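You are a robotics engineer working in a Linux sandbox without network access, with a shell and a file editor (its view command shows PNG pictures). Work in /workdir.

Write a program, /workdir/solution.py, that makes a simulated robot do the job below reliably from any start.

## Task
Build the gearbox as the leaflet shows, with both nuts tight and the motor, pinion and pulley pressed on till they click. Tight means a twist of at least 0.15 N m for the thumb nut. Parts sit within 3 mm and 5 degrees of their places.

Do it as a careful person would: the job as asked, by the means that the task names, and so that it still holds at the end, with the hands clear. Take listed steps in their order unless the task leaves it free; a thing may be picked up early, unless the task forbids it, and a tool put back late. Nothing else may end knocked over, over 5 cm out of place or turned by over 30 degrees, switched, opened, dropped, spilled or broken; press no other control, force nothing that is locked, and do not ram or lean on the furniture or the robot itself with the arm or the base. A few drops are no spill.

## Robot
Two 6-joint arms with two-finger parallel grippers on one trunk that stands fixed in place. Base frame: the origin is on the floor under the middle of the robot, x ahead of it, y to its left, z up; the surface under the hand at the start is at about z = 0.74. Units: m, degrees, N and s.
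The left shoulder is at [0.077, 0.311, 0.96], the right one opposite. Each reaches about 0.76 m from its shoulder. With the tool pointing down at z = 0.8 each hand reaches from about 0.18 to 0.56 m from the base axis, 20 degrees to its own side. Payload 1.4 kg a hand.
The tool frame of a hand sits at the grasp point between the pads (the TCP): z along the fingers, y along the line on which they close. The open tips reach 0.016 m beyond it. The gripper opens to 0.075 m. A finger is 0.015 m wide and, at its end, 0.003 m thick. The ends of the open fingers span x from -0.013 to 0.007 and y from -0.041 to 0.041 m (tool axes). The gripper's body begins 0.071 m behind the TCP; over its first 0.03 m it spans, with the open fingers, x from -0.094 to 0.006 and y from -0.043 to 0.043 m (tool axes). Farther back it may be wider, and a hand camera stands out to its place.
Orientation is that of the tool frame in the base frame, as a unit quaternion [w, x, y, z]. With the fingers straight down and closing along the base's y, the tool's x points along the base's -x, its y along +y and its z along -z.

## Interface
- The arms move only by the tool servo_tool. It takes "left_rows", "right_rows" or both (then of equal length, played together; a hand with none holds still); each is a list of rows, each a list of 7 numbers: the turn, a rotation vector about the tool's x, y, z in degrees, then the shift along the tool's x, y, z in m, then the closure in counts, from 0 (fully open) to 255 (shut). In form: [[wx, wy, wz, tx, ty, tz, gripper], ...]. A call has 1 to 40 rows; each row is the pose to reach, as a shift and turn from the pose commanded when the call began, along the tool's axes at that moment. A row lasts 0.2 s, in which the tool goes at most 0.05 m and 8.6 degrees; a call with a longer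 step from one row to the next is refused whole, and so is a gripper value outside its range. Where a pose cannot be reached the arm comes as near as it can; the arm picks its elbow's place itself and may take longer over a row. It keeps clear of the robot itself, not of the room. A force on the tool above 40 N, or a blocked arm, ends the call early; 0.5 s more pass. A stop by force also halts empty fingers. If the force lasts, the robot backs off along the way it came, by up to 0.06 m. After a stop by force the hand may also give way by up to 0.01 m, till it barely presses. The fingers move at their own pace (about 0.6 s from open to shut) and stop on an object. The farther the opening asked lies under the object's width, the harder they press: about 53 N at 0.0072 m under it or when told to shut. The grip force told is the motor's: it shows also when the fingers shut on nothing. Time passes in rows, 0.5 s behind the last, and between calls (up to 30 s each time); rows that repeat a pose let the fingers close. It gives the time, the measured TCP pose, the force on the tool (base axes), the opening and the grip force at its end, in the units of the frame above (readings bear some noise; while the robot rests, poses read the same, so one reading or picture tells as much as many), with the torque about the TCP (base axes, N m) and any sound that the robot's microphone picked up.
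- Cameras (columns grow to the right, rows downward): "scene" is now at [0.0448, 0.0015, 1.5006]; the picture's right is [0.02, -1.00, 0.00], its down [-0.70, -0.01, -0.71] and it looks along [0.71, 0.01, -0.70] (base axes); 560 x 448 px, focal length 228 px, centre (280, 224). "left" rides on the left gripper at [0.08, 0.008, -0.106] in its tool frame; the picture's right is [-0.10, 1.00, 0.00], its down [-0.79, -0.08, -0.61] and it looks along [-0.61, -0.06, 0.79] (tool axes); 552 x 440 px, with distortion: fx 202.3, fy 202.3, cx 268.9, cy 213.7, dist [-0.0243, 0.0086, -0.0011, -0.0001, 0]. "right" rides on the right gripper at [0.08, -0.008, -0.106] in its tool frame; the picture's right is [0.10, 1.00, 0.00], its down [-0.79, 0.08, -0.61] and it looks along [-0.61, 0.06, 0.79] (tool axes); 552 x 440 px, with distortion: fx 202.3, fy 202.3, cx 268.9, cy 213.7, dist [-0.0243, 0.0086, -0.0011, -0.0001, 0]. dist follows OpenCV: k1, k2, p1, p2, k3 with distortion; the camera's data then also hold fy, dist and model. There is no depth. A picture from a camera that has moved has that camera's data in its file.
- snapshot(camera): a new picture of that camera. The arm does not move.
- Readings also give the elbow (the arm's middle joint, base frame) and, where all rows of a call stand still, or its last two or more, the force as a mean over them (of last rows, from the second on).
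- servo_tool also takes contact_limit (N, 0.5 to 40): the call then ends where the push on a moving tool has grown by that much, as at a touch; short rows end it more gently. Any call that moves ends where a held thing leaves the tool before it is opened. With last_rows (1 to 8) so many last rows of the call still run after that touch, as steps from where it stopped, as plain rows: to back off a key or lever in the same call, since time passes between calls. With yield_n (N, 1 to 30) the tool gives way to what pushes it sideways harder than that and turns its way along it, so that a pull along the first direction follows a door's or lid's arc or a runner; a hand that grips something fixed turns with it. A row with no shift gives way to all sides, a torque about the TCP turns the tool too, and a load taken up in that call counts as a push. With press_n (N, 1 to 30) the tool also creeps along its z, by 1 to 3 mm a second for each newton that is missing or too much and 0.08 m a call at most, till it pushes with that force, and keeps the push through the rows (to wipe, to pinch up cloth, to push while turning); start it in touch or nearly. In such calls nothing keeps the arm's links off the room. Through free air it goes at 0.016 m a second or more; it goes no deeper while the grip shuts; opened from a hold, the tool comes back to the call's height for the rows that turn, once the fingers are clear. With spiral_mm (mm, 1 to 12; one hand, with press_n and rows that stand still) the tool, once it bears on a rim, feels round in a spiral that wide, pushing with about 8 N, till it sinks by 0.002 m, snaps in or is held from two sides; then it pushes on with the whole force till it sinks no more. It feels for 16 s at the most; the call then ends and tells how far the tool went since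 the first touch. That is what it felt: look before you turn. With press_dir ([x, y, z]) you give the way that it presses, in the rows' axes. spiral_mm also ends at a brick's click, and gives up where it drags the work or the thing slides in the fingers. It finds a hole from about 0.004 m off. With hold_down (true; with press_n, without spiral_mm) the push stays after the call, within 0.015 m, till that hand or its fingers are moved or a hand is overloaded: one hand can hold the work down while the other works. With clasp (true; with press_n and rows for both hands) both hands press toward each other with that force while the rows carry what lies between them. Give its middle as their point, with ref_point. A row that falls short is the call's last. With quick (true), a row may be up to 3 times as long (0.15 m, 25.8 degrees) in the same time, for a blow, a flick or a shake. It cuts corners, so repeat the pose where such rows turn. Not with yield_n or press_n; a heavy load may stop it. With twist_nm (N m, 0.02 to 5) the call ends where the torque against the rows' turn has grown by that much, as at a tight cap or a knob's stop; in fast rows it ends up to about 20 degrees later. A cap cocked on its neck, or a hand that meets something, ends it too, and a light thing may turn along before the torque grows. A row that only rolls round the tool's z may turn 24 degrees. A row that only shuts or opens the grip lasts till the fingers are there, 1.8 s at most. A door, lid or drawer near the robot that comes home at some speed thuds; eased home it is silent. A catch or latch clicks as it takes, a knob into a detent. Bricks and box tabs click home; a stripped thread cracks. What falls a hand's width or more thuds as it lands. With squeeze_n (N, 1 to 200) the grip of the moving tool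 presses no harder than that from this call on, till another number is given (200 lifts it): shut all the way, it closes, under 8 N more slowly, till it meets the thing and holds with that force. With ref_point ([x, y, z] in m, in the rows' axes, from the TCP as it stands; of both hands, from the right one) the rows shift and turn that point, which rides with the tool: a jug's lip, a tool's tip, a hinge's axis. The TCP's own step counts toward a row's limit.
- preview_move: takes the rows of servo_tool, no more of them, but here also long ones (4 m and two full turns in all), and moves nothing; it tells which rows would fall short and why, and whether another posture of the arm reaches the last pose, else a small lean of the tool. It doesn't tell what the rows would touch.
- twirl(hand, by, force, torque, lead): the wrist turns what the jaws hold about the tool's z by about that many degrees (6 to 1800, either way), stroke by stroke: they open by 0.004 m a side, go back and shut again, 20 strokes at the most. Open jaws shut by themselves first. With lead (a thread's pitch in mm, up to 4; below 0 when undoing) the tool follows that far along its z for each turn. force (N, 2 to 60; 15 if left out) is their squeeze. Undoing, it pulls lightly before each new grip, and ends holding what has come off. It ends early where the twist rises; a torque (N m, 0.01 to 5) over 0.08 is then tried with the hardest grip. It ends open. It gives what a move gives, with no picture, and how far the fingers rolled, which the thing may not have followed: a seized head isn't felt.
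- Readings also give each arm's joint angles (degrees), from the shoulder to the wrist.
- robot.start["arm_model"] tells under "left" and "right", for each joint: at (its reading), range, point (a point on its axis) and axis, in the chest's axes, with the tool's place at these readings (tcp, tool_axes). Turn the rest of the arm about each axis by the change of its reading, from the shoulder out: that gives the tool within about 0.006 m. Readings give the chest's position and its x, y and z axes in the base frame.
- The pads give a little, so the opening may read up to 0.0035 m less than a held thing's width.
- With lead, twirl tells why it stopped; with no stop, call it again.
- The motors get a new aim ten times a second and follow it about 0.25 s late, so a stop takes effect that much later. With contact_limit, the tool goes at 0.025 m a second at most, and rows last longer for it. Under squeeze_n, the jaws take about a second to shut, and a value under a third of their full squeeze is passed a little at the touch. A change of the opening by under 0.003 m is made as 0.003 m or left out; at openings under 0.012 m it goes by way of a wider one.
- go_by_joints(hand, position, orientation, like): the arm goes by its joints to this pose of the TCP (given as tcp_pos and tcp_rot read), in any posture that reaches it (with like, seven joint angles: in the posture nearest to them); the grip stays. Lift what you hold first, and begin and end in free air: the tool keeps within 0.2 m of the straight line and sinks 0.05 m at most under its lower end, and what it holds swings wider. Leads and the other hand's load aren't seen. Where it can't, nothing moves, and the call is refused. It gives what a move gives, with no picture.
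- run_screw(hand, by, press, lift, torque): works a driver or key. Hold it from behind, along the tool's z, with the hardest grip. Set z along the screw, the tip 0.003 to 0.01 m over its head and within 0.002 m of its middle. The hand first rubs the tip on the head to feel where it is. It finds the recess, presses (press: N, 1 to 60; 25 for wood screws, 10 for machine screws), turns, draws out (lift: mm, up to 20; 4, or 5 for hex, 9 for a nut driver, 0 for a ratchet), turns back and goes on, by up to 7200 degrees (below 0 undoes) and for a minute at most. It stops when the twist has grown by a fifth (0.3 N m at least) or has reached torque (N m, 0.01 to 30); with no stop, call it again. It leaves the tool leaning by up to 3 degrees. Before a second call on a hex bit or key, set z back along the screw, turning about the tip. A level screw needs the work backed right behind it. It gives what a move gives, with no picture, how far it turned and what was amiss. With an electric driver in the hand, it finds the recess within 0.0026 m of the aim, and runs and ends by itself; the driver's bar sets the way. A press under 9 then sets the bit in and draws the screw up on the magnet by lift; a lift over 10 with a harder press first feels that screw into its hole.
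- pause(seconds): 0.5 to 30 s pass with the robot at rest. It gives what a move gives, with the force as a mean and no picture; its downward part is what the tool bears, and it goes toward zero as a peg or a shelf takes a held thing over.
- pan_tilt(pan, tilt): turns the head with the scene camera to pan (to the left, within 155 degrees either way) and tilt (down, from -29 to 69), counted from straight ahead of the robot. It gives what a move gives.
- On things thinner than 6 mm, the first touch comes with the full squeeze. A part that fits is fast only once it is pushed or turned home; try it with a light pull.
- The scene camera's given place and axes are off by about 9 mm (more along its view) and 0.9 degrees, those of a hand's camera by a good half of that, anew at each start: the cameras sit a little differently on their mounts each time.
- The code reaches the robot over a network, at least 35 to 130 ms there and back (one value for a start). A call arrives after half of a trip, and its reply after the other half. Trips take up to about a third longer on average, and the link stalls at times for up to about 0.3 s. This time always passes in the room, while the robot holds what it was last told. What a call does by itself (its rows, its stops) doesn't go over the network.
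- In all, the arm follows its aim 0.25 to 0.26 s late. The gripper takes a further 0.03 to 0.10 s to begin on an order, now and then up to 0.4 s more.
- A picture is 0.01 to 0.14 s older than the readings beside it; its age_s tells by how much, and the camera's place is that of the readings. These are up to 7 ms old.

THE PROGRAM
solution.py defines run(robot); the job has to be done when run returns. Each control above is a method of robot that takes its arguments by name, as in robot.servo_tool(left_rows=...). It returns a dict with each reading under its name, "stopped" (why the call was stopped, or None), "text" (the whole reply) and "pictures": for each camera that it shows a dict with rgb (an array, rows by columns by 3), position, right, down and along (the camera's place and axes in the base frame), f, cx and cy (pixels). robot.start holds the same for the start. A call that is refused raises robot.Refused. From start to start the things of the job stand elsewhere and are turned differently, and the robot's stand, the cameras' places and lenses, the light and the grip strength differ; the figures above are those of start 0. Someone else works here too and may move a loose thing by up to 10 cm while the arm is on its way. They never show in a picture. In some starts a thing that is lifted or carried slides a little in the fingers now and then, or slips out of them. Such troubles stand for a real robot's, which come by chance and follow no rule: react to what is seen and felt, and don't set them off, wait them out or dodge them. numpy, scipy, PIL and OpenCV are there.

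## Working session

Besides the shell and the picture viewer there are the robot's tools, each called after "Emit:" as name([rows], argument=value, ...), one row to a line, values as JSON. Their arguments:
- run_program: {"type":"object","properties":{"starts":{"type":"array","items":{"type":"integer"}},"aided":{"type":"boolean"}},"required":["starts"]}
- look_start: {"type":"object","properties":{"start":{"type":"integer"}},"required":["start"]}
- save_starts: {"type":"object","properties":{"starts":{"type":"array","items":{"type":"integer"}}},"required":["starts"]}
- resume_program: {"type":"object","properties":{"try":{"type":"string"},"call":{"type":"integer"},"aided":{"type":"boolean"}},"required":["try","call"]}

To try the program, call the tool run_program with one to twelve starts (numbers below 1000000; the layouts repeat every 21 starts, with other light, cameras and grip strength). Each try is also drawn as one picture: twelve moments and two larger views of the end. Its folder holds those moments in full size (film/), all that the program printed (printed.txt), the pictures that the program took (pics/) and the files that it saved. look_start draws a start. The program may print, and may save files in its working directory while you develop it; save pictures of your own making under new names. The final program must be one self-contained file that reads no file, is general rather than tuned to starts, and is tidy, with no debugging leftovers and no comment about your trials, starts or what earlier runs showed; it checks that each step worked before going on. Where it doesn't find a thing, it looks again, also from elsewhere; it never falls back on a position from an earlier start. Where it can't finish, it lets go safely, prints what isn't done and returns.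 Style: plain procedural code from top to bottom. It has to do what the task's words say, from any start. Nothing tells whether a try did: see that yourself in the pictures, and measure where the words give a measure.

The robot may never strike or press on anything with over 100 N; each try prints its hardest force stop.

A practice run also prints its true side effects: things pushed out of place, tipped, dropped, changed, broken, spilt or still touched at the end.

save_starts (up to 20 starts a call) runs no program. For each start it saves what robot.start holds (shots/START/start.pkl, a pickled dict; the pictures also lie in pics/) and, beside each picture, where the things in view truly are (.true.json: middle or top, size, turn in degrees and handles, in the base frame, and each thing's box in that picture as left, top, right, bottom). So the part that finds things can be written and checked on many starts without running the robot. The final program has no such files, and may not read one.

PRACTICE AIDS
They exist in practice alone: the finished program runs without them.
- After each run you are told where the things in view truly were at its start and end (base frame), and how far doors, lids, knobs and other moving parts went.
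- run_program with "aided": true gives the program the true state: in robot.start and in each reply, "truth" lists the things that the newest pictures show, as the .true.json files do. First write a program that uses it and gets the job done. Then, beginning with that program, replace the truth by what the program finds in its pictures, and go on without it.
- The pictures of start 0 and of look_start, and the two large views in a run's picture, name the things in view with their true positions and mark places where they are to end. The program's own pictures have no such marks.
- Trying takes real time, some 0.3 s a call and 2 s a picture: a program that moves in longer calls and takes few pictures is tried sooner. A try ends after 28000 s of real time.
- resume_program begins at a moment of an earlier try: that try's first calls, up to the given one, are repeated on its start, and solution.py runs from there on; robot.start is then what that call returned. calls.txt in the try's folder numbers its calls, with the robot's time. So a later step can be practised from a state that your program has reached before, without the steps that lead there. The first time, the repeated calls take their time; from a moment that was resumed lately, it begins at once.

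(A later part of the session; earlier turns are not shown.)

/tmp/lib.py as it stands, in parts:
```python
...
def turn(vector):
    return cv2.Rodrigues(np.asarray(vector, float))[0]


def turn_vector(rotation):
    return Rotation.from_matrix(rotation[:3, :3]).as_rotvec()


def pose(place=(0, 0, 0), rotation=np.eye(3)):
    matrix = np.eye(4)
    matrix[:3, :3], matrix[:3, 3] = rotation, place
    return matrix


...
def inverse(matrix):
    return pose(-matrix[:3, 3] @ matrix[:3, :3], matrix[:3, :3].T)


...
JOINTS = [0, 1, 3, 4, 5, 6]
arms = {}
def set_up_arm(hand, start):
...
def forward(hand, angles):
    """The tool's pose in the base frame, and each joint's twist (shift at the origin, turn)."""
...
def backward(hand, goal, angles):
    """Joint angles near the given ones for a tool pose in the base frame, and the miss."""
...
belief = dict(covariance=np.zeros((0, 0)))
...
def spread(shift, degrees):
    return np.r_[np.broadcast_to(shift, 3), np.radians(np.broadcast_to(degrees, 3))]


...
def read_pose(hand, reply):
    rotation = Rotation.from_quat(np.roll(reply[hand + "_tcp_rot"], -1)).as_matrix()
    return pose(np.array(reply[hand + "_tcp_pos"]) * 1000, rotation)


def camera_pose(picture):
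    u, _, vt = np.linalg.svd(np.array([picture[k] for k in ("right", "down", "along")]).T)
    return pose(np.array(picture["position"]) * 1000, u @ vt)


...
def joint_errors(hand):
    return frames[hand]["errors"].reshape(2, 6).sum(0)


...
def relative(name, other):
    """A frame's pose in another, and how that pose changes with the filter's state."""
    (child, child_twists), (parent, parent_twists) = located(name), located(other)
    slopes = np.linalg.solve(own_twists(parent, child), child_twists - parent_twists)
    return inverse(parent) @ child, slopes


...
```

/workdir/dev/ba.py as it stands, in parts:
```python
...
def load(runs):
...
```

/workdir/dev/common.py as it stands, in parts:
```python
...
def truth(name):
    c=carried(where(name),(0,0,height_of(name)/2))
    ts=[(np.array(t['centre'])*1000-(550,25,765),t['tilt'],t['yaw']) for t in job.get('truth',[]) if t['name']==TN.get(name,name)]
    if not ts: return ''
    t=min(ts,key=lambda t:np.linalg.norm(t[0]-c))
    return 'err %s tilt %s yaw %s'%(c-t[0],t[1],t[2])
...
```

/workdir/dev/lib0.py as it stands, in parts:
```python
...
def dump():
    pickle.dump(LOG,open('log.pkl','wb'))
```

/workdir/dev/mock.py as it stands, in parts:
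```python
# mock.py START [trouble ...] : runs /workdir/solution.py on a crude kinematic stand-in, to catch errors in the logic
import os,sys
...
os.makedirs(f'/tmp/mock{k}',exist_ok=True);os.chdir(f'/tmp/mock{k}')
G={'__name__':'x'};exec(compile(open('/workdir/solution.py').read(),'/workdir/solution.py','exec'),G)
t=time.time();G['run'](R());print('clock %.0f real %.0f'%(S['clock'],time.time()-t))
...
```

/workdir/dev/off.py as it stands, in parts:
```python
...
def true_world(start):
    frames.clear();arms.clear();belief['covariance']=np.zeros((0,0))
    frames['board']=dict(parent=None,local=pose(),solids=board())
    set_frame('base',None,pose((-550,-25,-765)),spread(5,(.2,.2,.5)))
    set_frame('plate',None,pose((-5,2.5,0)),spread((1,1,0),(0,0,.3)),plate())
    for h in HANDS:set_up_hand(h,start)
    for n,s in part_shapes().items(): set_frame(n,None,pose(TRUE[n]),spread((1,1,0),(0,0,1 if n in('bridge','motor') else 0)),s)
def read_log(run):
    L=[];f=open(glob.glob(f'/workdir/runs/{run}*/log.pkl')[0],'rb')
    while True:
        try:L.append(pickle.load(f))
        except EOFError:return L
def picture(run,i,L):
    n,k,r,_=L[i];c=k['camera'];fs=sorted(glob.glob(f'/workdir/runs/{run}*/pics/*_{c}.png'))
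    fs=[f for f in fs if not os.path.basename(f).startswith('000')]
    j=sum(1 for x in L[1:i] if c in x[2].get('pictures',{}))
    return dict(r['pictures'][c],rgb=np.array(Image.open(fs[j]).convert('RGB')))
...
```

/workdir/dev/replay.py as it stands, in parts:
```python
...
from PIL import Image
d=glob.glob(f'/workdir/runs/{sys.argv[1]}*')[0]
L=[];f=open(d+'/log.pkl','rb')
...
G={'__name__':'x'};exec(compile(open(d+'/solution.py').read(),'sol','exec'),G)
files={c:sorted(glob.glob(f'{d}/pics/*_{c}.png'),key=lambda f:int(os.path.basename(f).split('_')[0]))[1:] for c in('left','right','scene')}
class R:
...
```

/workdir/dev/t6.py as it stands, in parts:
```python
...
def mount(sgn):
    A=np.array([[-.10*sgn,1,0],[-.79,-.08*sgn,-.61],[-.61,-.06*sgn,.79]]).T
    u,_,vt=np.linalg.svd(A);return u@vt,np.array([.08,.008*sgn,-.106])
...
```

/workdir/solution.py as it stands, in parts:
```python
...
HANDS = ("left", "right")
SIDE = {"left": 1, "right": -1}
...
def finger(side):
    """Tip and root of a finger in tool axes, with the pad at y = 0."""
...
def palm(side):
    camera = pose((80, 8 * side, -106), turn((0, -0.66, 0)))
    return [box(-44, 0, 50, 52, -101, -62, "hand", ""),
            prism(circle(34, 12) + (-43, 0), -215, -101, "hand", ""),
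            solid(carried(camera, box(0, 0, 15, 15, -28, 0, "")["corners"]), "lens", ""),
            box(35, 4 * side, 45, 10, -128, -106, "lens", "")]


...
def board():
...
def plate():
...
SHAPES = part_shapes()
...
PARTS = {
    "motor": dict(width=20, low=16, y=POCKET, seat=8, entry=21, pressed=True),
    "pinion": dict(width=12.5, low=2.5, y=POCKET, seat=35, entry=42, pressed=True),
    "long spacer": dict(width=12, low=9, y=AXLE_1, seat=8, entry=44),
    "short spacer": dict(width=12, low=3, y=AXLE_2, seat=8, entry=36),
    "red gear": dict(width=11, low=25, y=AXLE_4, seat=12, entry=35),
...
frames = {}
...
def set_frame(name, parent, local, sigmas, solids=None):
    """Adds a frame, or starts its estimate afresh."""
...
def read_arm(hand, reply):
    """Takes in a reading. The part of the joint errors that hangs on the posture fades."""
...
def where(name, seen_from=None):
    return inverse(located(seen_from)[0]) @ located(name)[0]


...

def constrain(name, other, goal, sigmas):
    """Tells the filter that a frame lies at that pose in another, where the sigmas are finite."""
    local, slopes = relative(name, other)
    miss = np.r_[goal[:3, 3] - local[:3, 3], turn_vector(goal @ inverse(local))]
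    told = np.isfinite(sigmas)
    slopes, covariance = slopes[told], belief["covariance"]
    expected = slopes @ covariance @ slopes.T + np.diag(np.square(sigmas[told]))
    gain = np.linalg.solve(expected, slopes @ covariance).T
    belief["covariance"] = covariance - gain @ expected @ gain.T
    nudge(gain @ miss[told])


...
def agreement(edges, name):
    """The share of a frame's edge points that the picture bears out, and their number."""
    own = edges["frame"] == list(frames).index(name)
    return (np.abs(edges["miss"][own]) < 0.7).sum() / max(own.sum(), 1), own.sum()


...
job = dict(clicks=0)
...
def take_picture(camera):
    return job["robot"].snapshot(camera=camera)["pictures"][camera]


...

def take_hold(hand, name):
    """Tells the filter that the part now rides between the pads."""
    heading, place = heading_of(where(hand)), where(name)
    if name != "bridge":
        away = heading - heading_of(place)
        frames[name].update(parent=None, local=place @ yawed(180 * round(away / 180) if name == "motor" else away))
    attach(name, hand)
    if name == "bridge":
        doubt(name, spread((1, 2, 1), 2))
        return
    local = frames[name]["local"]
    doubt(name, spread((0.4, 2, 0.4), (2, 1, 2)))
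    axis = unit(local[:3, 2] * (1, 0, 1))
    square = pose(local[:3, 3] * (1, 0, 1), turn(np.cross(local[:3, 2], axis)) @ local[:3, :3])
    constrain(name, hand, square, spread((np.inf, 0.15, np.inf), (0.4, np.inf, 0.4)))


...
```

```bash
cd /workdir; cat > dev/rec.py <<'E'
# rec.py RUN : replays a run's own solution.py on its log and records the filter's top-level events
import sys,glob,pickle,os,copy,numpy as np
from PIL import Image
d=glob.glob(f'/workdir/runs/{sys.argv[1]}')[0]
L=[];f=open(d+'/log.pkl','rb')
while True:
    try:L.append(pickle.load(f))
    except EOFError:break
os.makedirs('/tmp/rp'+sys.argv[1],exist_ok=True);os.chdir('/tmp/rp'+sys.argv[1])
G={'__name__':'x'};exec(compile(open(d+'/solution.py').read(),'sol','exec'),G)
files={c:sorted(glob.glob(f'{d}/pics/*_{c}.png'),key=lambda f:int(os.path.basename(f).split('_')[0]))[1:] for c in('left','right','scene')}
EV=[];depth=[0];PIC={}
class R:
    class Refused(Exception):pass
    start=L[0][2];i=0
    def __getattr__(s,n):
        def f(**k):
            R.i+=1;m,kk,r,_=L[R.i];assert m==n,(R.i,m,n)
            r=dict(r);r.pop('wall',0)
            for c in list(r.get('pictures',{})):
                PIC[R.i]=files[c].pop(0);r['pictures']=dict(r['pictures']);r['pictures'][c]=dict(r['pictures'][c],rgb=np.array(Image.open(PIC[R.i]).convert('RGB')))
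            if n!='snapshot' and not depth[0]: EV.append(('reply',R.i,()))
            return r
        return f
def wrap(n):
    g=G[n]
    def w(*a):
        if not depth[0]: EV.append((n,R.i,copy.deepcopy(a[:4] if n=='set_frame' else a if n!='set_up' else ())+((len(a)>4,) if n=='set_frame' else ())))
        depth[0]+=1
        try: return g(*a)
        finally:
            depth[0]-=1
            if n=='set_up': EV.append(('state',R.i,copy.deepcopy((G['frames'],G['belief'],G['arms']))))
    G[n]=w
for n in('set_up','look','confirm','set_frame','take_hold','attach','doubt','lose','constrain'): wrap(n)
try:G['run'](R())
except BaseException as e:print(repr(e))
pickle.dump((EV,PIC),open(d+'/events.pkl','wb'));print(sys.argv[1],len(EV),R.i,len(L))
E
cat > dev/ref.py <<'E'
# re-filters a run's recorded events with the current src.  usage: from ref import *; go(run,until,hook)
import os;os.environ.setdefault('SRC','a-i')
from off import *
import off
exec(open('/workdir/dev/common.py').read().split('def note_status')[0])
VERB=[0]
off.note=lambda *a: VERB[0] and print('      ',*a)
off.note_misses=lambda *a:0
def go(run,until=1e9,hook=None,before=None):
    L=read_log(run);EV,PIC=pickle.load(open(f'/workdir/runs/{run}/events.pkl','rb'))
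    for n,i,a in EV:
        if i>=until: break
        if n=='set_up': continue
        if n=='state':
            for d,s in zip((frames,belief,arms),a): d.clear();d.update(s)
            frames['board']['solids']=board();frames['plate']['solids']=plate()
            for h in HANDS:
                frames[h]['solids']=palm(SIDE[h])
                for s in(-1,1): frames[h,s]['solids']=finger(s)
        elif n=='reply':
            for h in HANDS: read_arm(h,L[i][2])
        elif n=='set_frame': set_frame(*a[:4],SHAPES[a[0]] if a[4] else None)
        elif n in('look','confirm'):
            r=L[i+1][2];job['truth']=r.get('truth',[])
            off.take_picture=lambda c:dict(r['pictures'][c],rgb=np.array(Image.open(PIC[i+1]).convert('RGB')))
            lk=off.look;got=[]
            off.look=lambda h:got.append(lk(h)) or got[0]
            if before: before(i+2,a[0])
            m=where(a[0]);res=getattr(off,n)(*a);off.look=lk
            if hook: hook(i+2,a[0],got[0],where(a[0])[:3,3]-m[:3,3],res if n=='confirm' else None)
        else: getattr(off,n)(*a)
def line(i,h,v,moved,res):
    held=[n for n in PARTS if frames[n]['parent'] in HANDS]
    print(i,h,'ok ' if v['sound'] else 'BAD',*['%.2f/%d'%agreement(v['edges'],n) for n in('board','plate')],'moved',moved,'eye z %.0f'%v['eye'][2,3],res if res is not None else '',*[(n,'%.2f/%d'%agreement(v['edges'],n),truth(n)) for n in held])
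if __name__=='__main__':
    lo,hi=map(int,sys.argv[2:4]);VERB[0]=len(sys.argv)>4
    go(sys.argv[1],hi,lambda i,*a:i>=lo and line(i,*a))
E
export OMP_NUM_THREADS=1; (for k in 0 2 4 6 8 10; do python3 dev/rec.py 012_start$k; done) & (for k in 1 3 5 7 9 11; do python3 dev/rec.py 012_start$k; done); wait
```

```text
012_start0 192 153 154
012_start1 317 229 230
012_start3 248 174 175
012_start2 203 164 165
012_start5 203 165 166
012_start4 293 238 239
012_start7 122 98 99
012_start6 296 211 212
012_start9 263 185 186
012_start8 325 232 233
012_start10 55 42 43
012_start11 306 251 252
```

```bash
cd /workdir/dev; export OMP_NUM_THREADS=1; python3 ref.py 012_start0 0 92 | cut -c1-200; echo; python3 ref.py 012_start2 55 82| cut -c1-200
```

```text
9 left ok  0.74/366 0.90/289 moved [-5.53 -5.6   3.65] eye z 203 
11 right ok  0.54/333 0.83/277 moved [  7.75 -15.94  -2.84] eye z 201 
13 left ok  0.80/210 0.87/188 moved [-1.03 -1.33 -2.82] eye z 178 
15 right ok  0.49/206 0.85/119 moved [-4.53 -3.62  6.62] eye z 180 
18 left ok  0.79/230 0.92/189 moved [-1.23 -1.68  0.55] eye z 134 
19 right ok  0.74/288 0.82/340 moved [1.48 2.41 1.2 ] eye z 81 1
21 right ok  0.69/276 0.78/330 moved [0.85 0.29 0.66] eye z 50 1
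25 right ok  0.75/265 0.92/334 moved [ 2.13 -7.93 -0.91] eye z 121 1 ('first sleeve', '1.00/48', 'err [-0.41  0.49 -0.28] tilt 1 yaw -100.0')
26 left ok  0.83/216 0.93/189 moved [ 0.02 -0.23  0.26] eye z 133 1 ('first sleeve', '0.91/34', 'err [-0.5   0.43  0.71] tilt 1 yaw -100.0')
32 right ok  0.77/189 0.76/388 moved [ 0.23 -0.88 -0.89] eye z 58 1 ('first sleeve', '0.85/47', 'err [-0.32  0.13  0.28] tilt 0 yaw -100.0')
33 left ok  0.86/189 0.84/107 moved [0.04 0.2  0.03] eye z 133 1 ('first sleeve', '1.00/23', 'err [-0.32  0.12  0.3 ] tilt 0 yaw -100.0')
36 left ok  0.84/215 0.84/142 moved [-0.05  0.03 -0.02] eye z 133 1
37 right ok  0.77/195 0.80/374 moved [ 1.24 -0.99 -0.16] eye z 89 1
40 left ok  0.80/264 0.88/422 moved [-2.05  1.26 -0.23] eye z 105 
41 right ok  0.65/266 0.80/239 moved [-1.92  1.35  0.43] eye z 112 1
43 right ok  0.59/247 0.74/216 moved [-0.14  0.13  0.03] eye z 79 1
47 right ok  0.74/323 0.88/374 moved [ 1.04 -2.82  0.66] eye z 146 1 ('second sleeve', '0.96/47', 'err [ 0.24 -0.35 -0.15] tilt 0 yaw -81.0')
48 left ok  0.79/266 0.89/421 moved [ 0.05 -0.28  0.38] eye z 103 1 ('second sleeve', '1.00/30', 'err [ 0.39 -0.26 -0.31] tilt 0 yaw -81.0')
55 right ok  0.74/332 0.76/332 moved [-0.28  0.07  0.35] eye z 87 1 ('second sleeve', '1.00/44', 'err [ 0.18 -0.37  0.39] tilt 0 yaw -80.0')
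56 left ok  0.79/247 0.86/372 moved [0.04 0.1  0.03] eye z 102 1 ('second sleeve', '1.00/30', 'err [ 0.6  -0.09  0.14] tilt 0 yaw -80.0')
59 left ok  0.79/256 0.87/384 moved [ 0.   -0.05  0.03] eye z 102 1
60 right ok  0.71/346 0.86/347 moved [ 1.34 -1.    0.12] eye z 120 1
64 left ok  0.84/245 0.80/132 moved [ 0.25  0.23 -0.25] eye z 135 
65 right ok  0.56/292 0.57/384 moved [-7.82  0.38 -2.55] eye z 61 1
67 right BAD 0.44/183 0.26/278 moved [0. 0. 0.] eye z 44 0
73 right ok  0.47/237 0.73/368 moved [-5.66 -4.62 -3.32] eye z 56 1 ('bridge', '0.87/147', 'err [ 1.56 -5.79 -0.13] tilt 1 yaw -91.0')
75 right BAD 0.38/173 0.31/308 moved [0. 0. 0.] eye z 87 0 ('bridge', '0.69/146', 'err [-35.34 -21.79 -51.67] tilt 5 yaw -91.0')
76 left ok  0.78/246 0.83/132 moved [ 0.01 -0.09 -0.17] eye z 134 1 ('bridge', '0.46/41', 'err [-10.05  -7.73  -9.14] tilt 2 yaw -91.0')
82 right ok  0.74/262 0.69/108 moved [1.65 0.28 1.53] eye z 95 1 ('bridge', '0.69/134', 'err [-0.42 -5.88 -0.23] tilt 3 yaw -90.0')
83 left ok  0.86/240 0.84/134 moved [-0.06 -0.14 -0.07] eye z 133 1 ('bridge', '0.79/42', 'err [-0.45 -5.92 -0.37] tilt 3 yaw -90.0')
85 right ok  0.77/262 0.77/105 moved [ 0.91 -1.19  0.21] eye z 95 1 ('bridge', '0.80/128', 'err [-0.54 -5.49 -0.37] tilt 2 yaw -90.0')
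86 left ok  0.89/244 0.82/136 moved [ 0.07 -0.03  0.02] eye z 133 1 ('bridge', '0.74/43', 'err [-0.54 -5.53 -0.44] tilt 2 yaw -90.0')
89 right ok  0.79/256 0.75/109 moved [-0.14 -1.38 -0.8 ] eye z 98 1 ('bridge', '0.79/130', 'err [-0.45 -6.08 -0.21] tilt 2 yaw -90.0')
90 left ok  0.87/250 0.83/137 moved [ 0.05 -0.18  0.07] eye z 133 1 ('bridge', '0.76/41', 'err [-0.46 -6.19 -0.18] tilt 2 yaw -90.0')

61 right ok  0.76/336 0.83/344 moved [-0.35  0.62 -0.36] eye z 71 1 ('second sleeve', '1.00/37', 'err [ 0.11 -0.44  0.48] tilt 0 yaw -81.0')
62 left ok  0.83/289 0.81/426 moved [-0.   -0.    0.02] eye z 100 1 ('second sleeve', '1.00/30', 'err [ 0.5  -0.18  0.29] tilt 0 yaw -81.0')
65 left ok  0.83/304 0.81/436 moved [ 0.03 -0.06  0.08] eye z 99 1
66 right ok  0.78/323 0.88/344 moved [ 0.94 -0.99  0.33] eye z 105 1
70 left ok  0.85/237 0.78/125 moved [ 0.76  1.07 -0.31] eye z 134 
71 right ok  0.77/231 0.93/309 moved [-1.64  0.7  -2.21] eye z 55 1
73 right ok  0.63/178 0.81/275 moved [-1.94  0.09 -0.52] eye z 47 1
77 right ok  0.58/172 0.76/363 moved [-1.53 -0.85 -1.85] eye z 66 1 ('bridge', '0.91/151', 'err [ 0.38  0.56 -0.69] tilt 0 yaw -90.0')
79 right ok  0.88/229 0.80/198 moved [18.97  7.06 24.86] eye z 117 1 ('bridge', '0.82/138', 'err [1.49 1.19 1.71] tilt 2 yaw -90.0')
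80 left ok  0.83/264 0.78/127 moved [ 0.03 -0.3   0.42] eye z 133 -1 ('bridge', '0.18/49', 'err [14.48  8.23 20.67] tilt 0 yaw -90.0')
```

```bash
cd /workdir/dev; cat > y1.py <<'E'
from off import *
L=read_log(sys.argv[1]);h=sys.argv[2]
for i in range(int(sys.argv[3]),int(sys.argv[4])):
    n,k,r,aim=L[i]
    print(i+1,n,k.get('camera',len(k.get(h+'_rows',[]))),r.get('clock'),np.array(r.get(h+'_tcp_pos',[0]))*1000,r.get(h+'_joint angles'),r.get(h+'_ft_force'),[p.get('age_s') for p in r.get('pictures',{}).values()], r['text'].split('\n')[0][:100] if n!='snapshot' else '')
E
SRC=a-b python3 y1.py 012_start0/ right 61 78;SRC=a-b python3 y1.py 012_start2/ right 73 82
```

```text
Traceback (most recent call last):
  File "/workdir/dev/y1.py", line 2, in <module>
    L=read_log(sys.argv[1]);h=sys.argv[2]
  File "/workdir/dev/off.py", line 35, in read_log
    L=[];f=open(glob.glob(f'/workdir/runs/{run}*/log.pkl')[0],'rb')
                ~~~~~~~~~~~~~~~~~~~~~~~~~~~~~~~~~~~~~~~~~~^^^
IndexError: list index out of range
Traceback (most recent call last):
  File "/workdir/dev/y1.py", line 2, in <module>
    L=read_log(sys.argv[1]);h=sys.argv[2]
  File "/workdir/dev/off.py", line 35, in read_log
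    L=[];f=open(glob.glob(f'/workdir/runs/{run}*/log.pkl')[0],'rb')
                ~~~~~~~~~~~~~~~~~~~~~~~~~~~~~~~~~~~~~~~~~~^^^
IndexError: list index out of range
```

```bash
cd /workdir/dev; sed -i "s#/workdir/runs/{run}\*#/workdir/runs/{run}#g" off.py m2.py; SRC=a-b python3 y1.py 012_start0 right 61 78;SRC=a-b python3 y1.py 012_start2 right 73 82
```

```text
62 servo_tool 16 106.5 [633.   31.9 833.5] [25.2, 65.5, 0.0, 51.2, 18.0, 57.2, -64.3] [0.3, 0.8, 0.7] [] clock: 106.5
63 servo_tool 0 109.9 [632.6  31.7 831.4] [25.2, 65.7, 0.0, 51.3, 18.0, 57.2, -64.3] [-2.3, -0.9, 1.4] [] clock: 109.9
64 snapshot left None [0] None None [0.027] 
65 snapshot right None [0] None None [0.016] 
66 servo_tool 6 112.8 [649.6  29.8 814. ] [24.6, 71.2, 0.0, 44.8, 18.0, 58.1, -65.1] [-0.5, 0.3, 0.0] [] clock: 112.8
67 snapshot right None [0] None None [0.026] 
68 servo_tool 5 115.8 [650.5  30.7 811.4] [24.6, 72.1, 0.0, 43.5, 18.4, 58.0, -64.7] [10.0, 3.9, -0.1] [] clock: 115.8
69 servo_tool 5 117.4 [643.8  27.4 810.9] [24.6, 70.4, 0.0, 46.5, 18.4, 57.8, -65.0] [2.2, 1.9, 1.2] [] clock: 117.4
70 servo_tool 5 118.9 [645.9  27.2 810.1] [24.5, 71.2, 0.0, 44.8, 19.3, 57.9, -64.8] [-12.3, -4.0, 2.0] [] clock: 118.9
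71 servo_tool 2 120.1 [647.8  28.5 810.7] [24.5, 71.5, 0.0, 44.6, 18.8, 57.9, -64.7] [3.6, 2.9, 1.4] [] clock: 120.1
72 servo_tool 6 121.9 [645.4  27.3 826.7] [24.5, 70.2, 0.0, 42.7, 22.9, 58.0, -64.8] [1.6, 0.3, -1.6] [] clock: 121.9
73 snapshot right None [0] None None [0.045] 
74 servo_tool 9 125.5 [545.4  36.5 852.2] [30.5, 45.4, 0.0, 84.0, 5.4, 62.3, -59.6] [8.6, 4.1, -2.5] [] clock: 125.5
75 snapshot right None [0] None None [0.036] 
76 snapshot left None [0] None None [0.02] 
77 servo_tool 5 128.9 [543.2  33.6 867.7] [30.1, 42.4, 0.0, 86.8, 3.6, 61.6, -60.0] [-4.1, -1.4, 1.0] [] clock: 128.9
78 servo_tool 5 130.5 [541.5  34.5 867.2] [30.2, 42.3, 0.0, 87.3, 3.2, 61.3, -59.9] [-2.4, -0.1, 1.3] [] clock: 130.5
74 servo_tool 5 133.2 [647.2  21.2 796.7] [23.3, 79.6, 0.0, 28.8, 31.3, 55.3, -62.4] [-8.5, -2.9, 1.1] [] clock: 133.2
75 servo_tool 2 134.4 [647.7  20.5 797.3] [23.2, 80.0, 0.0, 27.9, 31.9, 55.2, -62.4] [-7.7, -3.3, 0.4] [] clock: 134.4
76 servo_tool 6 136.2 [647.6  19.3 820.5] [23.1, 78.1, 0.0, 26.4, 35.1, 55.1, -62.6] [-1.7, -0.7, -1.0] [] clock: 136.2
77 snapshot right None [0] None None [0.029] 
78 servo_tool 9 139.4 [541.6  20.2 845.8] [28.2, 45.6, 0.0, 83.2, 9.7, 58.4, -58.2] [2.1, 1.3, -0.5] [] clock: 139.4
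79 snapshot right None [0] None None [0.028] 
80 snapshot left None [0] None None [0.024] 
81 servo_tool 5 143.7 [532.3  18.6 849.1] [28.2, 43.1, 0.0, 88.1, 5.9, 57.7, -58.3] [3.3, 0.1, 5.7] [] clock: 143.7
82 servo_tool 5 145.3 [527.6  16.9 848.3] [28.3, 42.7, 0.0, 88.2, 7.5, 57.6, -58.6] [2.4, -0.9, 7.9] [] clock: 145.3
```

```bash
cd /workdir/dev; cat > y2.py <<'E'
from off import *
for run in sys.argv[1:]:
    L=read_log(run);st=L[0][2];mount={h:inverse(read_pose(h,st))@camera_pose(st['pictures'][h]) for h in HANDS};last=st;out=[];n0=0
    for i,(n,k,r,aim) in enumerate(L):
        if n=='snapshot' and k['camera'] in HANDS:
            h=k['camera'];T=camera_pose(r['pictures'][h])@inverse(mount[h]);d=T[:3,3]-read_pose(h,last)[:3,3];n0+=1
            if np.abs(d).max()>.5: out.append((i+1,h,d.round(1).tolist()))
        elif n!='snapshot': last=r
    print(run,n0,out)
E
SRC=a-b python3 y2.py 012_start{0,1,2,3,4,5,6,7,8,9,10,11} | cut -c1-600; python3 - <<'E'
import os;os.environ['SRC']='a-b'
import sys;sys.path.insert(0,'/workdir/dev')
from off import *
L=read_log('012_start2');print(np.array(L[77][1]['right_rows'])*(1,1,1,1000,1000,1000,1));print(L[77][2]['text']);print(L[78][2]['text'],L[78][2].keys())
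E
```

```text
012_start0 67 [(9, 'left', [-0.6, 0.4, -0.8]), (11, 'right', [-0.5, -0.1, 0.6]), (13, 'left', [-0.4, -0.3, -0.6]), (15, 'right', [-0.8, -0.0, 0.7]), (18, 'left', [-0.4, 0.3, -0.5]), (19, 'right', [-0.5, 0.2, 0.6]), (21, 'right', [-0.4, 0.4, 0.9]), (25, 'right', [-0.7, 0.2, 0.8]), (26, 'left', [-0.2, -0.1, -0.7]), (32, 'right', [0.0, -0.2, 0.8]), (33, 'left', [-0.5, 0.0, -0.6]), (36, 'left', [-0.5, 0.0, -0.6]), (37, 'right', [0.0, -0.8, 0.5]), (40, 'left', [-0.4, 0.1, -1.3]), (41, 'right', [-0.5, 0.1, 0.8]), (43, 'right', [-0.4, 0.2, 0.8]), (47, 'right', [-0.7, 0.1, 0.9]), (48, 'left', [-0.9, -
012_start1 76 [(13, 'left', [-1.0, 0.3, -0.2]), (15, 'right', [-0.4, -0.1, -0.6]), (19, 'right', [0.3, -0.7, -0.2]), (25, 'right', [0.8, -0.5, -0.1]), (33, 'right', [0.5, -0.2, -0.5]), (34, 'left', [-0.9, 0.1, 0.2]), (37, 'left', [-0.8, 0.0, 0.2]), (38, 'right', [0.9, -0.3, -0.4]), (41, 'left', [-0.8, -0.1, 0.3]), (50, 'right', [0.6, -0.4, 0.0]), (51, 'left', [-0.6, -0.1, 0.5]), (59, 'right', [0.5, -0.5, -0.0]), (60, 'left', [-0.6, 0.1, 0.1]), (64, 'right', [0.9, -0.7, -0.3]), (71, 'left', [-0.2, -0.1, 0.6]), (72, 'right', [0.1, -0.4, -0.6]), (74, 'left', [-0.2, 0.2, 0.5]), (78, 'left', [-0.7,
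012_start2 69 [(9, 'left', [-1.4, 0.1, -0.5]), (13, 'left', [-0.8, 0.4, 0.1]), (15, 'right', [0.0, 0.4, -0.8]), (17, 'left', [-0.6, 0.0, -0.0]), (19, 'right', [0.8, -0.2, -0.4]), (22, 'left', [-0.6, 0.0, 0.3]), (23, 'right', [0.3, 0.1, -0.6]), (25, 'right', [0.7, -0.1, -0.5]), (30, 'right', [0.6, -0.2, -0.4]), (31, 'left', [-0.7, 0.3, 0.1]), (36, 'right', [1.4, -1.1, -0.6]), (37, 'left', [-0.8, 0.3, -0.1]), (40, 'left', [-0.6, 0.1, 0.4]), (41, 'right', [0.9, -0.0, -0.8]), (47, 'right', [0.7, -0.1, -0.3]), (52, 'right', [0.6, 0.1, -0.4]), (61, 'right', [0.7, -0.3, -0.9]), (66, 'right', [0.7, -0
012_start3 54 [(9, 'left', [-0.6, -0.3, -0.1]), (11, 'right', [-0.0, -0.1, -0.9]), (15, 'right', [0.6, -0.0, -0.1]), (17, 'left', [-0.8, 0.4, 0.1]), (19, 'right', [-0.3, -0.6, -0.1]), (23, 'right', [-0.7, -0.7, -0.3]), (25, 'right', [-0.3, -1.2, -0.4]), (68, 'left', [-0.8, 0.3, 0.1]), (70, 'left', [-1.0, 0.1, -0.1]), (75, 'right', [0.6, 0.5, -0.1]), (76, 'left', [-0.7, 0.6, -0.1]), (77, 'right', [0.6, 0.4, -0.2]), (81, 'left', [-0.9, 0.6, -0.2]), (82, 'right', [0.5, -0.1, -0.2]), (88, 'left', [-0.9, 0.8, -0.2]), (90, 'left', [-0.1, -0.5, -0.2]), (94, 'left', [-0.4, 0.9, 0.0]), (100, 'left', [-
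012_start4 85 [(13, 'left', [-0.3, -0.6, -0.4]), (15, 'right', [-0.4, -0.2, 0.6]), (18, 'right', [-0.6, -0.5, 0.9]), (19, 'left', [-0.3, 0.7, -0.5]), (21, 'left', [-0.6, 0.4, -0.6]), (26, 'left', [-0.3, 0.8, -0.7]), (27, 'right', [-1.0, 0.0, 0.6]), (39, 'right', [-0.8, 0.3, 0.4]), (43, 'right', [-0.7, 0.0, 0.5]), (46, 'right', [-0.7, -0.4, 0.4]), (47, 'left', [-0.6, 0.6, -0.7]), (49, 'left', [-0.3, 0.2, -0.6]), (54, 'right', [-0.7, -0.1, 0.7]), (64, 'left', [-0.1, 0.7, -0.6]), (65, 'right', [-0.3, -0.4, 0.7]), (68, 'left', [-0.1, 0.6, -0.9]), (69, 'right', [-0.4, -0.4, 0.6]), (72, 'right', [-0
012_start5 67 [(9, 'left', [-0.5, 0.5, 0.6]), (11, 'right', [-0.7, -0.2, -0.1]), (17, 'left', [-0.1, 0.6, 0.2]), (19, 'right', [-0.5, -1.1, -0.5]), (31, 'right', [-0.7, -0.5, -0.0]), (37, 'right', [-0.7, -0.3, -0.1]), (44, 'right', [-0.6, -0.2, -0.0]), (47, 'left', [-0.1, 0.4, 0.5]), (61, 'right', [-0.5, -0.4, -0.2]), (63, 'left', [-0.2, 0.5, -0.2]), (64, 'right', [-0.6, -0.4, -0.2]), (89, 'right', [-0.7, -0.3, -0.2]), (93, 'right', [-0.7, -0.3, -0.3]), (96, 'left', [-0.0, 0.9, 0.7]), (97, 'right', [-0.7, -0.3, -0.3]), (100, 'left', [0.1, 0.5, 0.2]), (101, 'right', [-0.7, -0.3, -0.3]), (136, '
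012_start6 67 [(11, 'right', [-0.7, 0.0, 0.2]), (13, 'left', [-0.5, 0.1, 0.0]), (15, 'right', [-0.6, 0.1, 0.3]), (19, 'right', [0.5, 0.2, 0.2]), (29, 'right', [-0.5, -0.3, 0.1]), (67, 'left', [-0.7, -0.2, 0.1]), (75, 'right', [1.5, 1.2, 4.6]), (77, 'right', [0.3, 0.1, 0.6]), (85, 'left', [-0.5, -0.2, 0.0]), (102, 'right', [-0.4, 0.7, -0.0]), (112, 'right', [0.0, 0.6, 0.5]), (115, 'right', [-0.5, -0.1, 0.4]), (117, 'right', [0.8, -0.3, 0.2]), (121, 'right', [-0.7, 0.1, 0.3]), (127, 'right', [-0.8, 0.2, 0.2]), (133, 'right', [-0.9, 0.4, 0.0]), (138, 'right', [-0.8, 0.1, -0.0]), (143, 'right', [-
012_start7 39 [(17, 'left', [0.2, -0.5, -0.5]), (19, 'right', [0.6, 0.3, -1.0]), (30, 'right', [0.3, 0.2, -0.6]), (31, 'left', [-0.6, 0.5, -0.6]), (43, 'right', [0.8, 0.1, -0.4]), (47, 'right', [0.6, -0.2, -0.5]), (49, 'right', [0.2, 0.1, -0.7]), (56, 'right', [0.8, -0.1, -0.8]), (64, 'right', [0.7, 0.2, -0.5]), (68, 'left', [-0.5, 0.0, -0.0]), (69, 'right', [0.5, 0.3, -0.2]), (81, 'right', [-0.5, 0.9, -0.2]), (87, 'right', [0.0, -0.3, -0.6]), (91, 'right', [-0.2, 0.1, -0.5]), (97, 'left', [0.0, -0.7, 0.1]), (98, 'left', [0.0, -0.6, -0.0])]
012_start8 73 [(17, 'left', [0.3, 0.9, -0.4]), (19, 'right', [-1.2, -0.1, 0.1]), (23, 'right', [-0.6, 0.2, 0.5]), (25, 'right', [-0.8, 0.1, 0.5]), (29, 'right', [-1.0, -0.0, -0.1]), (38, 'right', [-0.8, 0.1, 0.2]), (39, 'left', [-0.0, -0.1, -0.6]), (42, 'right', [-0.7, 0.1, 0.4]), (47, 'right', [-0.5, 0.2, 0.6]), (51, 'right', [-0.6, 0.6, 0.6]), (57, 'right', [-0.7, 0.5, 0.8]), (65, 'right', [-0.6, 0.2, 0.3]), (66, 'left', [-0.1, -0.3, -0.6]), (69, 'left', [-0.2, -0.3, -0.6]), (70, 'right', [-1.0, 0.7, 0.1]), (74, 'right', [-0.1, 0.3, 0.5]), (75, 'left', [0.7, 0.3, -1.0]), (77, 'left', [0.6, 0
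012_start9 56 [(11, 'right', [0.2, -0.7, -0.6]), (15, 'right', [0.4, 0.2, -0.5]), (19, 'right', [-0.3, -0.8, -0.1]), (21, 'right', [-0.1, -0.6, -0.1]), (33, 'right', [-0.3, -0.3, -0.5]), (41, 'left', [-0.3, 0.1, -0.5]), (67, 'right', [-0.6, 0.5, -0.4]), (72, 'left', [-0.7, -0.1, 0.0]), (73, 'right', [-0.0, -0.7, -0.3]), (75, 'right', [-0.1, -0.5, -0.2]), (91, 'right', [-0.3, -0.6, 0.1]), (96, 'right', [-0.5, -0.9, -0.0]), (100, 'right', [0.5, 0.2, -0.6]), (102, 'right', [-0.3, -1.0, -0.2]), (108, 'right', [-0.1, -0.7, -0.3]), (112, 'right', [0.5, 0.2, -0.5]), (124, 'right', [-0.5, -0.9, 0.2]),
012_start10 18 [(9, 'left', [-0.4, -0.2, -0.8]), (18, 'right', [0.2, -0.8, -0.4]), (19, 'left', [-0.7, -0.3, -0.1]), (21, 'left', [-0.9, 0.2, 0.3]), (24, 'left', [-0.7, 0.2, 0.3]), (25, 'right', [0.2, -0.8, -0.4]), (29, 'right', [0.0, -0.2, -0.6]), (36, 'right', [0.2, -0.1, -0.5]), (43, 'right', [0.2, -0.2, -0.6])]
012_start11 87 [(11, 'right', [-0.2, 0.0, -0.7]), (31, 'left', [-0.0, -0.6, -0.1]), (46, 'left', [0.6, 0.5, 0.1]), (54, 'right', [-0.6, 0.6, 0.1]), (61, 'left', [0.6, -0.3, -0.3]), (91, 'left', [-0.1, -0.5, -0.7]), (92, 'right', [-0.6, 0.3, -0.1]), (100, 'left', [0.0, -0.9, -0.2]), (101, 'right', [-0.7, 0.4, -0.2]), (104, 'left', [0.4, -0.6, -0.4]), (115, 'left', [0.3, -0.6, 0.1]), (132, 'right', [0.7, 0.4, -0.2]), (134, 'right', [0.6, 0.4, 0.1]), (138, 'right', [0.6, 0.1, 0.2]), (152, 'right', [0.6, 0.3, 1.7]), (156, 'left', [0.2, -0.5, 0.2]), (170, 'left', [0.3, -0.6, -0.0]), (185, 'left', [
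[[ -0.87   0.5    0.71   3.74   5.16   0.91 255.  ]
 [ -1.08   0.63   0.88  -4.91   0.61  -7.51 255.  ]
 [ -0.14   0.13   0.12 -33.29 -12.08 -30.8  255.  ]
 [ -0.33   0.6    0.24 -36.29  12.22 -31.73 255.  ]
 [ -0.34   0.54   0.18 -43.33  35.55 -38.32 255.  ]
 [ -0.37   0.47   0.12 -50.39  58.74 -44.84 255.  ]
 [ -0.39   0.42   0.08 -56.52  78.76 -50.46 255.  ]
 [ -0.39   0.39   0.06 -56.07  87.48 -50.09 255.  ]
 [ -1.41   1.03   0.8  -43.7   96.41 -40.72 255.  ]]
clock: 139.4
left_tcp_pos: [0.5049, 0.2225, 0.8599]
left_tcp_rot: [0.299, -0.279, 0.905, 0.118]
left_ft_force: [0.0, 0.4, 1.7]
left_moment: [-0.02, 0.06, -0.03]
left_finger_gap: 0.0751
left_finger_force: 0.0
left_joint angles: [17.1, 30.2, 0.0, 97.3, 29.0, 120.2, 44.9]
left_elbow: [0.206, 0.2551, 1.188]
right_tcp_pos: [0.5416, 0.0202, 0.8458]
right_tcp_rot: [-0.395, 0.686, -0.591, -0.157]
right_ft_force: [2.1, 1.3, -0.5]
right_moment: [0.06, -0.08, 0.06]
right_finger_gap: 0.0209
right_finger_force: 59.7
right_joint angles: [28.2, 45.6, 0.0, 83.2, 9.7, 58.4, -58.2]
right_elbow: [0.2439, -0.2009, 1.1451]
right joints allow a turn about the tool's z of: [180.0, -60.0]
chest position: [-0.0, -0.0001, 0.96]
chest axes: [[1.0, 0.0, 0.0], [0.0, 1.0, 0.0], [0.0, 0.0, 1.0]]
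head pan, tilt: [0.0, 50.0]
taken dict_keys(['stopped', 'text', 'taken', 'truth', 'pictures', 'wall'])
```

```bash
cd /workdir/dev; sed -i 's/max()>.5/max()>1.6/' y2.py; SRC=a-b python3 y2.py 012_start{0,1,2,3,4,5,6,7,8,9,10,11} | cut -c1-400
```

```text
012_start0 67 [(75, 'right', [0.0, 1.3, 4.1])]
012_start1 76 []
012_start2 69 [(71, 'right', [1.8, 0.3, -0.1]), (79, 'right', [1.6, -0.0, 0.1]), (89, 'right', [1.6, 0.4, -0.2]), (93, 'right', [1.8, -0.1, -0.4]), (134, 'right', [1.8, -0.3, -0.5]), (165, 'right', [1.6, 0.3, 0.1])]
012_start3 54 []
012_start4 85 [(91, 'left', [0.1, 1.6, -0.2]), (119, 'left', [-1.1, -0.1, -1.8]), (192, 'right', [-1.6, -1.4, -0.7])]
012_start5 67 []
012_start6 67 [(75, 'right', [1.5, 1.2, 4.6])]
012_start7 39 []
012_start8 73 []
012_start9 56 []
012_start10 18 []
012_start11 87 [(152, 'right', [0.6, 0.3, 1.7])]
```

```bash
cd /workdir/dev; cat > y3.py <<'E'
from off import *
out=[]
for run in sys.argv[1:]:
    L=read_log(run);st=L[0][2]
    for h in HANDS:set_up_arm(h,st)
    for i,(n,k,r,aim) in enumerate(L):
        if n!='servo_tool' or r['stopped']: continue
        for h in HANDS:
            if h+'_rows' not in k or aim[h] is None: continue
            q=aim[h];T=forward(h,q)[0];Q=[q]
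            for w in k[h+'_rows']: Q.append(backward(h,T@pose(np.array(w[3:6])*1000,turn(np.radians(w[:3]))),Q[-1])[0])
            Q=np.degrees(Q);v=np.diff(Q,axis=0);a=np.diff(np.vstack([0*v[0],v,0*v[0]]),axis=0)
            got=np.degrees(backward(h,read_pose(h,r),np.radians(r[h+'_joint angles'])[JOINTS])[0])
            out.append((np.abs(v[:,:3]).max(),np.abs(a[:,:3]).max(),run[4:],i+1,h,len(v),Q[-1]-got,np.abs(v).max(0)))
out.sort(key=lambda x:-x[0])
for o in out[:22]: print('%.1f %.1f'%o[:2],*o[2:])
E
SRC=a-b python3 y3.py 012_start{0,1,2,3,4,5,6,7,8,9,10,11} | cut -c1-200
```

```text
31.8 32.8 start2 78 right 9 [ 0.18 -1.18  1.07 -0.54  0.02 -0.06] [ 1.23 15.33 31.79 16.63  1.14  1.03]
23.5 31.8 start1 73 left 21 [-0.15  0.55  0.41 -0.15  0.42  0.22] [ 0.9  13.12 23.52 12.47  3.13  5.95]
22.3 23.4 start6 76 right 9 [ 0.19  0.48  0.26 -0.71  0.17  0.27] [ 1.33 10.84 22.27 12.71  0.86  1.34]
19.0 23.9 start8 84 left 9 [ 0.17  0.1   1.   -1.21  0.14  0.39] [ 1.08  9.73 18.97  9.66  0.82  1.31]
17.4 16.4 start6 65 right 16 [-0.17  1.01 -0.83  0.55 -0.38 -0.17] [ 0.15  8.81 17.44 10.5   3.06  6.41]
16.5 20.3 start1 91 left 9 [ 0.14  0.09 -0.03  0.43  0.02 -0.07] [ 1.09  8.25 16.52  8.61  0.88  0.9 ]
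15.4 12.6 start2 68 right 16 [-0.21  0.13  0.25 -0.42 -0.36 -0.4 ] [ 0.22  7.86 15.44  9.34  3.03  6.31]
14.7 14.7 start3 98 left 20 [-0.11  0.9  -1.    0.86 -0.24 -0.28] [ 1.78  7.3  14.73 14.29  6.49 11.52]
14.7 14.7 start3 156 left 20 [-0.27  0.72 -0.57  0.47 -0.51 -0.43] [ 1.8   7.32 14.73 14.43  6.5  11.43]
14.6 14.6 start3 92 left 20 [-0.28  0.62 -0.43  0.43 -0.46 -0.41] [ 1.81  7.34 14.6  14.02  6.49 11.03]
14.5 14.5 start3 135 left 20 [-0.22  1.05 -1.2   1.1  -0.5  -0.9 ] [ 1.81  7.21 14.5  14.16  6.52 11.35]
14.5 14.5 start3 151 left 20 [-0.24  0.56 -0.35  0.22 -0.35 -0.14] [ 1.79  7.25 14.46 14.22  6.49 11.32]
14.4 14.4 start3 161 left 20 [-0.14  0.88 -0.98  0.95 -0.32 -0.91] [ 1.8   7.22 14.43 14.13  6.5  11.4 ]
14.4 14.4 start3 172 left 20 [-0.05  0.44 -0.06 -0.2  -0.65 -0.54] [ 1.8   7.22 14.43 14.05  6.48 11.41]
14.4 14.4 start3 146 left 20 [-0.17  0.85 -0.82  0.78 -0.4  -0.57] [ 1.8   7.16 14.36 13.91  6.51 11.28]
14.2 14.2 start3 140 left 20 [-0.15  0.68 -0.51  0.33 -0.16 -0.44] [ 1.8   7.23 14.24 13.67  6.49 11.12]
14.2 14.2 start3 104 left 20 [-0.17  0.42 -0.06  0.1  -0.14 -0.11] [ 1.79  7.1  14.18 13.64  6.47 11.14]
14.2 9.8 start7 14 right 9 [-0.37 -1.59  3.66 -2.18  0.35  0.13] [ 0.83  7.94 14.17  6.72  2.81  5.11]
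14.0 14.0 start3 166 left 20 [-0.05  0.53 -0.26  0.14 -0.47 -0.94] [ 1.8   6.99 13.98 13.71  6.49 11.08]
13.9 13.9 start3 120 left 20 [-0.12  0.75 -0.62  0.51 -0.16 -0.39] [ 1.79  6.8  13.93 13.52  6.49 10.93]
13.8 8.4 start7 90 right 9 [-0.45 -0.55  3.3  -1.77  0.68  0.41] [ 0.19  7.66 13.83  6.67  2.8   5.14]
13.6 17.1 start0 74 right 9 [ 0.17 -1.3   0.29 -1.3  -0.13  0.15] [ 1.5   7.05 13.59  7.14  1.14  1.29]
```

```bash
cd /workdir/dev; cat > y4.py <<'E'
from ref import *
import off
for run in sys.argv[1:]:
    S={};out=[]
    def before(i,h):
        T,sl=relative(h,None);S['P']=sl@belief['covariance']@sl.T;S['T']=T
    def hook(i,h,v,moved,res):
        T=where(h);d=np.r_[moved,turn_vector(T@inverse(S['T']))];m=np.sqrt(d@np.linalg.solve(S['P']+np.diag(spread(.3,.05)**2),d))
        out.append((run[9:],i,h,v['sound'],m,moved,np.sqrt(np.diag(S['P'])[:3]),np.degrees(np.linalg.norm(d[3:])),np.degrees(arms[h]['angles']),np.degrees(joint_errors(h)),[agreement(v['edges'],n) for n in('board','plate')]))
    go(run,80 if run[-1] in '025' and run[-2]=='t' else 260,hook,before)
    pickle.dump(out,open(f'/tmp/y4_{run}.pkl','wb'))
    for o in out:
        if o[4]>4.2 or not o[3]: print(*o[:4],'%.1f'%o[4],*o[5:7],'%.1f'%o[7])
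E
export OMP_NUM_THREADS=1; python3 y4.py 012_start{0,2,4,6,8,10} > /tmp/o1 & python3 y4.py 012_start{1,3,5,7,9,11} > /tmp/o2; wait; cat /tmp/o1 /tmp/o2
```

```text
0 15 right True 6.6 [-4.53 -3.62  6.62] [1.53 2.06 2.5 ] 0.9
0 19 right True 5.5 [1.48 2.41 1.2 ] [1.86 1.99 2.39] 2.1
0 25 right True 6.0 [ 2.13 -7.93 -0.91] [2.03 1.7  2.48] 1.3
0 65 right True 11.9 [-7.82  0.38 -2.55] [0.83 0.49 0.57] 1.1
0 67 right False 0.0 [0. 0. 0.] [0.8  1.   1.24] 0.0
0 73 right True 11.7 [-5.66 -4.62 -3.32] [1.07 1.33 1.67] 0.9
0 75 right False 0.0 [0. 0. 0.] [1.32 1.4  1.78] 0.0
2 79 right True 19.0 [18.97  7.06 24.86] [1.31 1.45 1.85] 3.8
6 70 right True 5.7 [-3.66 -0.57 -1.84] [0.97 1.27 1.57] 0.7
6 75 right True 6.4 [-0.22  0.51  6.85] [1.01 1.33 1.64] 0.4
5 9 left True 4.4 [ -6.   -17.23   2.01] [ 6.34  6.96 10.43] 7.1
7 91 right True 7.0 [4.86 3.91 9.88] [1.01 1.59 1.76] 2.0
11 152 right True 5.1 [ 0.89 -0.53  1.51] [0.6  0.52 0.21] 0.2
```

```bash
cd /workdir; for k in 10 5; do echo == $k; sed -n '/search motor/p;/===== motor/,/LEFT motor/p' runs/012_start$k/dev.txt | grep -v "watch" | sed -E 's/  +/ /g; s/ M \[[^]]*\]//; s/lead \[[^]]*\]//' | cut -c1-170 | head -36; done; python3 dev/m2.py 012_start10 4 2 '(176,120,376,320)' 18 19 21 24 25 36 38 42
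```

```text
== 10
[15 18 68] search motor [-93. 165. 0.] 75.0 0.29961915095328
[15 18 75] ===== motor left 31 -100.0 5.0
[19 38 118] refit left motor [ 0.48 86. ] [-0.76 0.25 0. ]
[21 42 126] settle [0.49 0.48 0.84]
[21 42 126] pick [-94.03 165.22 0. ] off [-0.49 -0.48 -0.84]
[22 44 134] gap 14.1 51.0
[23 45 139] FAILURE the fingers missed the motor
[25 45 143] [{'name': 'gearbox motor', 'centre': [0.455, 0.191, 0.782], 'size': [0.02, 0.015, 0.034], 'yaw': -102.0, 'tilt': 0, 'foot_top_z': [0.765, 0.799]}]
[33 59 175] search motor [-92. 163. 0.] 67.5 0.2784030192625412
[33 59 175] search motor [-92. 163. 0.] 67.5 0.2784030192625412
[33 59 176] ===== motor left 31 59.99999999999999 -7.5
[36 67 194] unseen right [('second nut', 0.24, 68.0)]
[39 70 201] refit left motor [ 0.54 97. ] [1.02 1.52 0. ]
[39 70 201] settle [0.35 1.9 1.38]
[39 70 201] pick [-93.65 166.65 0. ] off [-0.35 -1.9 -1.38]
[40 72 208] gap 13.700000000000001 50.9
[41 73 211] FAILURE the fingers missed the motor
[43 73 214] unseen right [('second nut', 0.21, 66.0)]
[43 73 214] [{'name': 'gearbox motor', 'centre': [0.457, 0.192, 0.782], 'size': [0.02, 0.015, 0.034], 'yaw': -121.0, 'tilt': 0, 'foot_top_z': [0.765, 0.799]}]
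[43 73 214] Traceback (most recent call last):
 File "solution.py", line 1587, in run
 for n in list(PARTS)[:8]+['pulley']: do(n)
 ~~^^^
 File "solution.py", line 1575, in do
 raise Failure('gave up')
<run_path>.Failure: gave up

[43 73 214] {'go_by_joints': 4.382619887999681, 'pan_tilt': 2.1694493610011705, 'snapshot': 25.994589993000773, 'servo_tool': 139.027908612994}
== 5
[15 19 68] search motor [-93. 165. 0.] -22.500000000000004 0.25448254568182915
[19 38 109] search motor [-94. 164. 0.] -14.999999999999998 0.30590773229569834
[19 38 110] ===== motor left 26 -20.0 -5.0
[25 50 141] settle [ 2.95 -1.01 2.71]
[26 53 145] settle [-0.66 1. -0.75]
[26 53 145] pick [-94.92 165.09 0. ] off [ 0.66 -1. 0.75]
[27 54 155] gap 18.4 52.2
[31 59 179] held [1, 1] [-0.24 2.86 17.55] tilt [ 1.17 -0.42] yaw 0.0 in hand [13.57 -0.04 30.05] 27.6 err [ 1.02 -0.35 0.54] tilt 1 yaw -77.0
[31 59 179] settle [-0.43 -2.61 -0.58]
[32 62 189] settle [ 0.93 -2.19 3.35]
[33 63 197] settle [-0.19 0.24 1.46]
[34 65 203] down [-0.05 -0.95 12.31] F [0.5, -0.4, 1.0]  gap 18.4 51.6
[35 68 232] wiggle [ 0.38 0.42 12.22] F [2.0, -1.4, 4.5]  gap 18.4 51.4
[37 68 241] held [1, 1] [ 0.32 -0.15 12.33] tilt [ 0.26 -0.27] yaw -0.3 in hand [13.6 -0.04 29.79] 28.0 err [ 0.3 -0.32 0.33] tilt 1 yaw -78.0
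[38 72 277] wiggle [ 0.56 0.45 12.22] F [-4.0, 1.4, 3.5]  gap 18.4 52.3
[40 72 286] held [1, 1] [ 0.16 -0.23 12.41] tilt [ 0.21 -0.17] yaw -0.3 in hand [13.76 -0.03 29.57] 28.3 err [ 0.11 -0.37 0.41] tilt 1 yaw -78.0
[41 76 316] wiggle [-0. -0.71 12.49] F [-3.9, 2.3, 2.2]  gap 18.4 52.4
[44 78 328] held [1, 1] [-0. 0.09 18.58] tilt [ 0.59 -0.08] yaw -0.2 in hand [13.92 -0. 29.44] 28.9 err [ 0.07 -0.02 0.58] tilt 1 yaw -78.0
[44 78 328] settle [-0.33 -0.05 -1.6 ]
[45 81 338] down [-0.18 0.07 12.04] F [0.1, 0.4, 3.3]  gap 18.4 51.9
[46 84 369] wiggle [-0.81 -0.49 11.75] F [1.4, 0.1, 3.1]  gap 18.4 52.1
[48 84 377] refit right motor [ 0.46 24. ] [ 0.41 -0. 0.59]
[48 84 377] held [1, 1] [-0.02 0.5 11.52] tilt [ 0.02 -0.02] yaw -0.3 in hand [14.49 0. 30.08] 28.8 err [-0.13 -0.59 -0.48] tilt 2 yaw -78.0
[49 89 410] wiggle [-0.04 0.38 11.51] F [-3.3, 1.9, 3.4]  gap 18.4 52.3
[51 89 417] held [1, 1] [-0.08 0.53 12.09] tilt [ 1.06 -0.33] yaw -0.2 in hand [14.28 0.03 29.6 ] 29.8 err [ 0.13 -0.66 0.09] tilt 2 yaw -78.0
[52 93 450] wiggle [ 0.14 0.88 12.16] F [0.3, 0.8, 3.4]  gap 18.4 51.5
[55 95 463] held [1, 1] [-1.38 -0.23 19.62] tilt [0.49 0.04] yaw 0.0 in hand [14.28 0.01 29.57] 29.9 err [ 0.65 -0.31 0.61] tilt 2 yaw -78.0
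[55 95 463] settle [ 1.1 0.21 -2.63]
[56 98 470] settle [ 1.51 -0.95 2.68]
[57 99 478] settle [-0.04 0.49 -1.51]
[58 101 486] down [-0.05 -0.9 12.09] F [-1.2, 0.4, 2.8]  gap 18.4 51.7
[59 104 518] wiggle [ 0.14 0.55 12.38] F [1.4, 0.1, 2.5]  gap 18.4 52.1
[61 104 527] held [1, 1] [ 0.02 -0.54 12.1 ] tilt [-0.31 -0.03] yaw -0.2 in hand [14.32 0.02 29.52] 29.7 err [-0.19 -0.64 0.1 ] tilt 3 yaw -78.0
[62 108 560] wiggle [-0.09 -0.32 12.05] F [-3.2, 2.1, 2.7]  gap 18.4 52.0
[64 108 569] held [1, 1] [ 0. -0.19 12.15] tilt [-0.15 0.04] yaw -0.2 in hand [14.31 0.01 29.48] 29.6 err [-0.15 -0.28 0.15] tilt 3 yaw -78.0
[65 113 606] wiggle [-0.34 0.29 12.21] F [3.1, -2.6, 4.4]  gap 18.4 52.0
```

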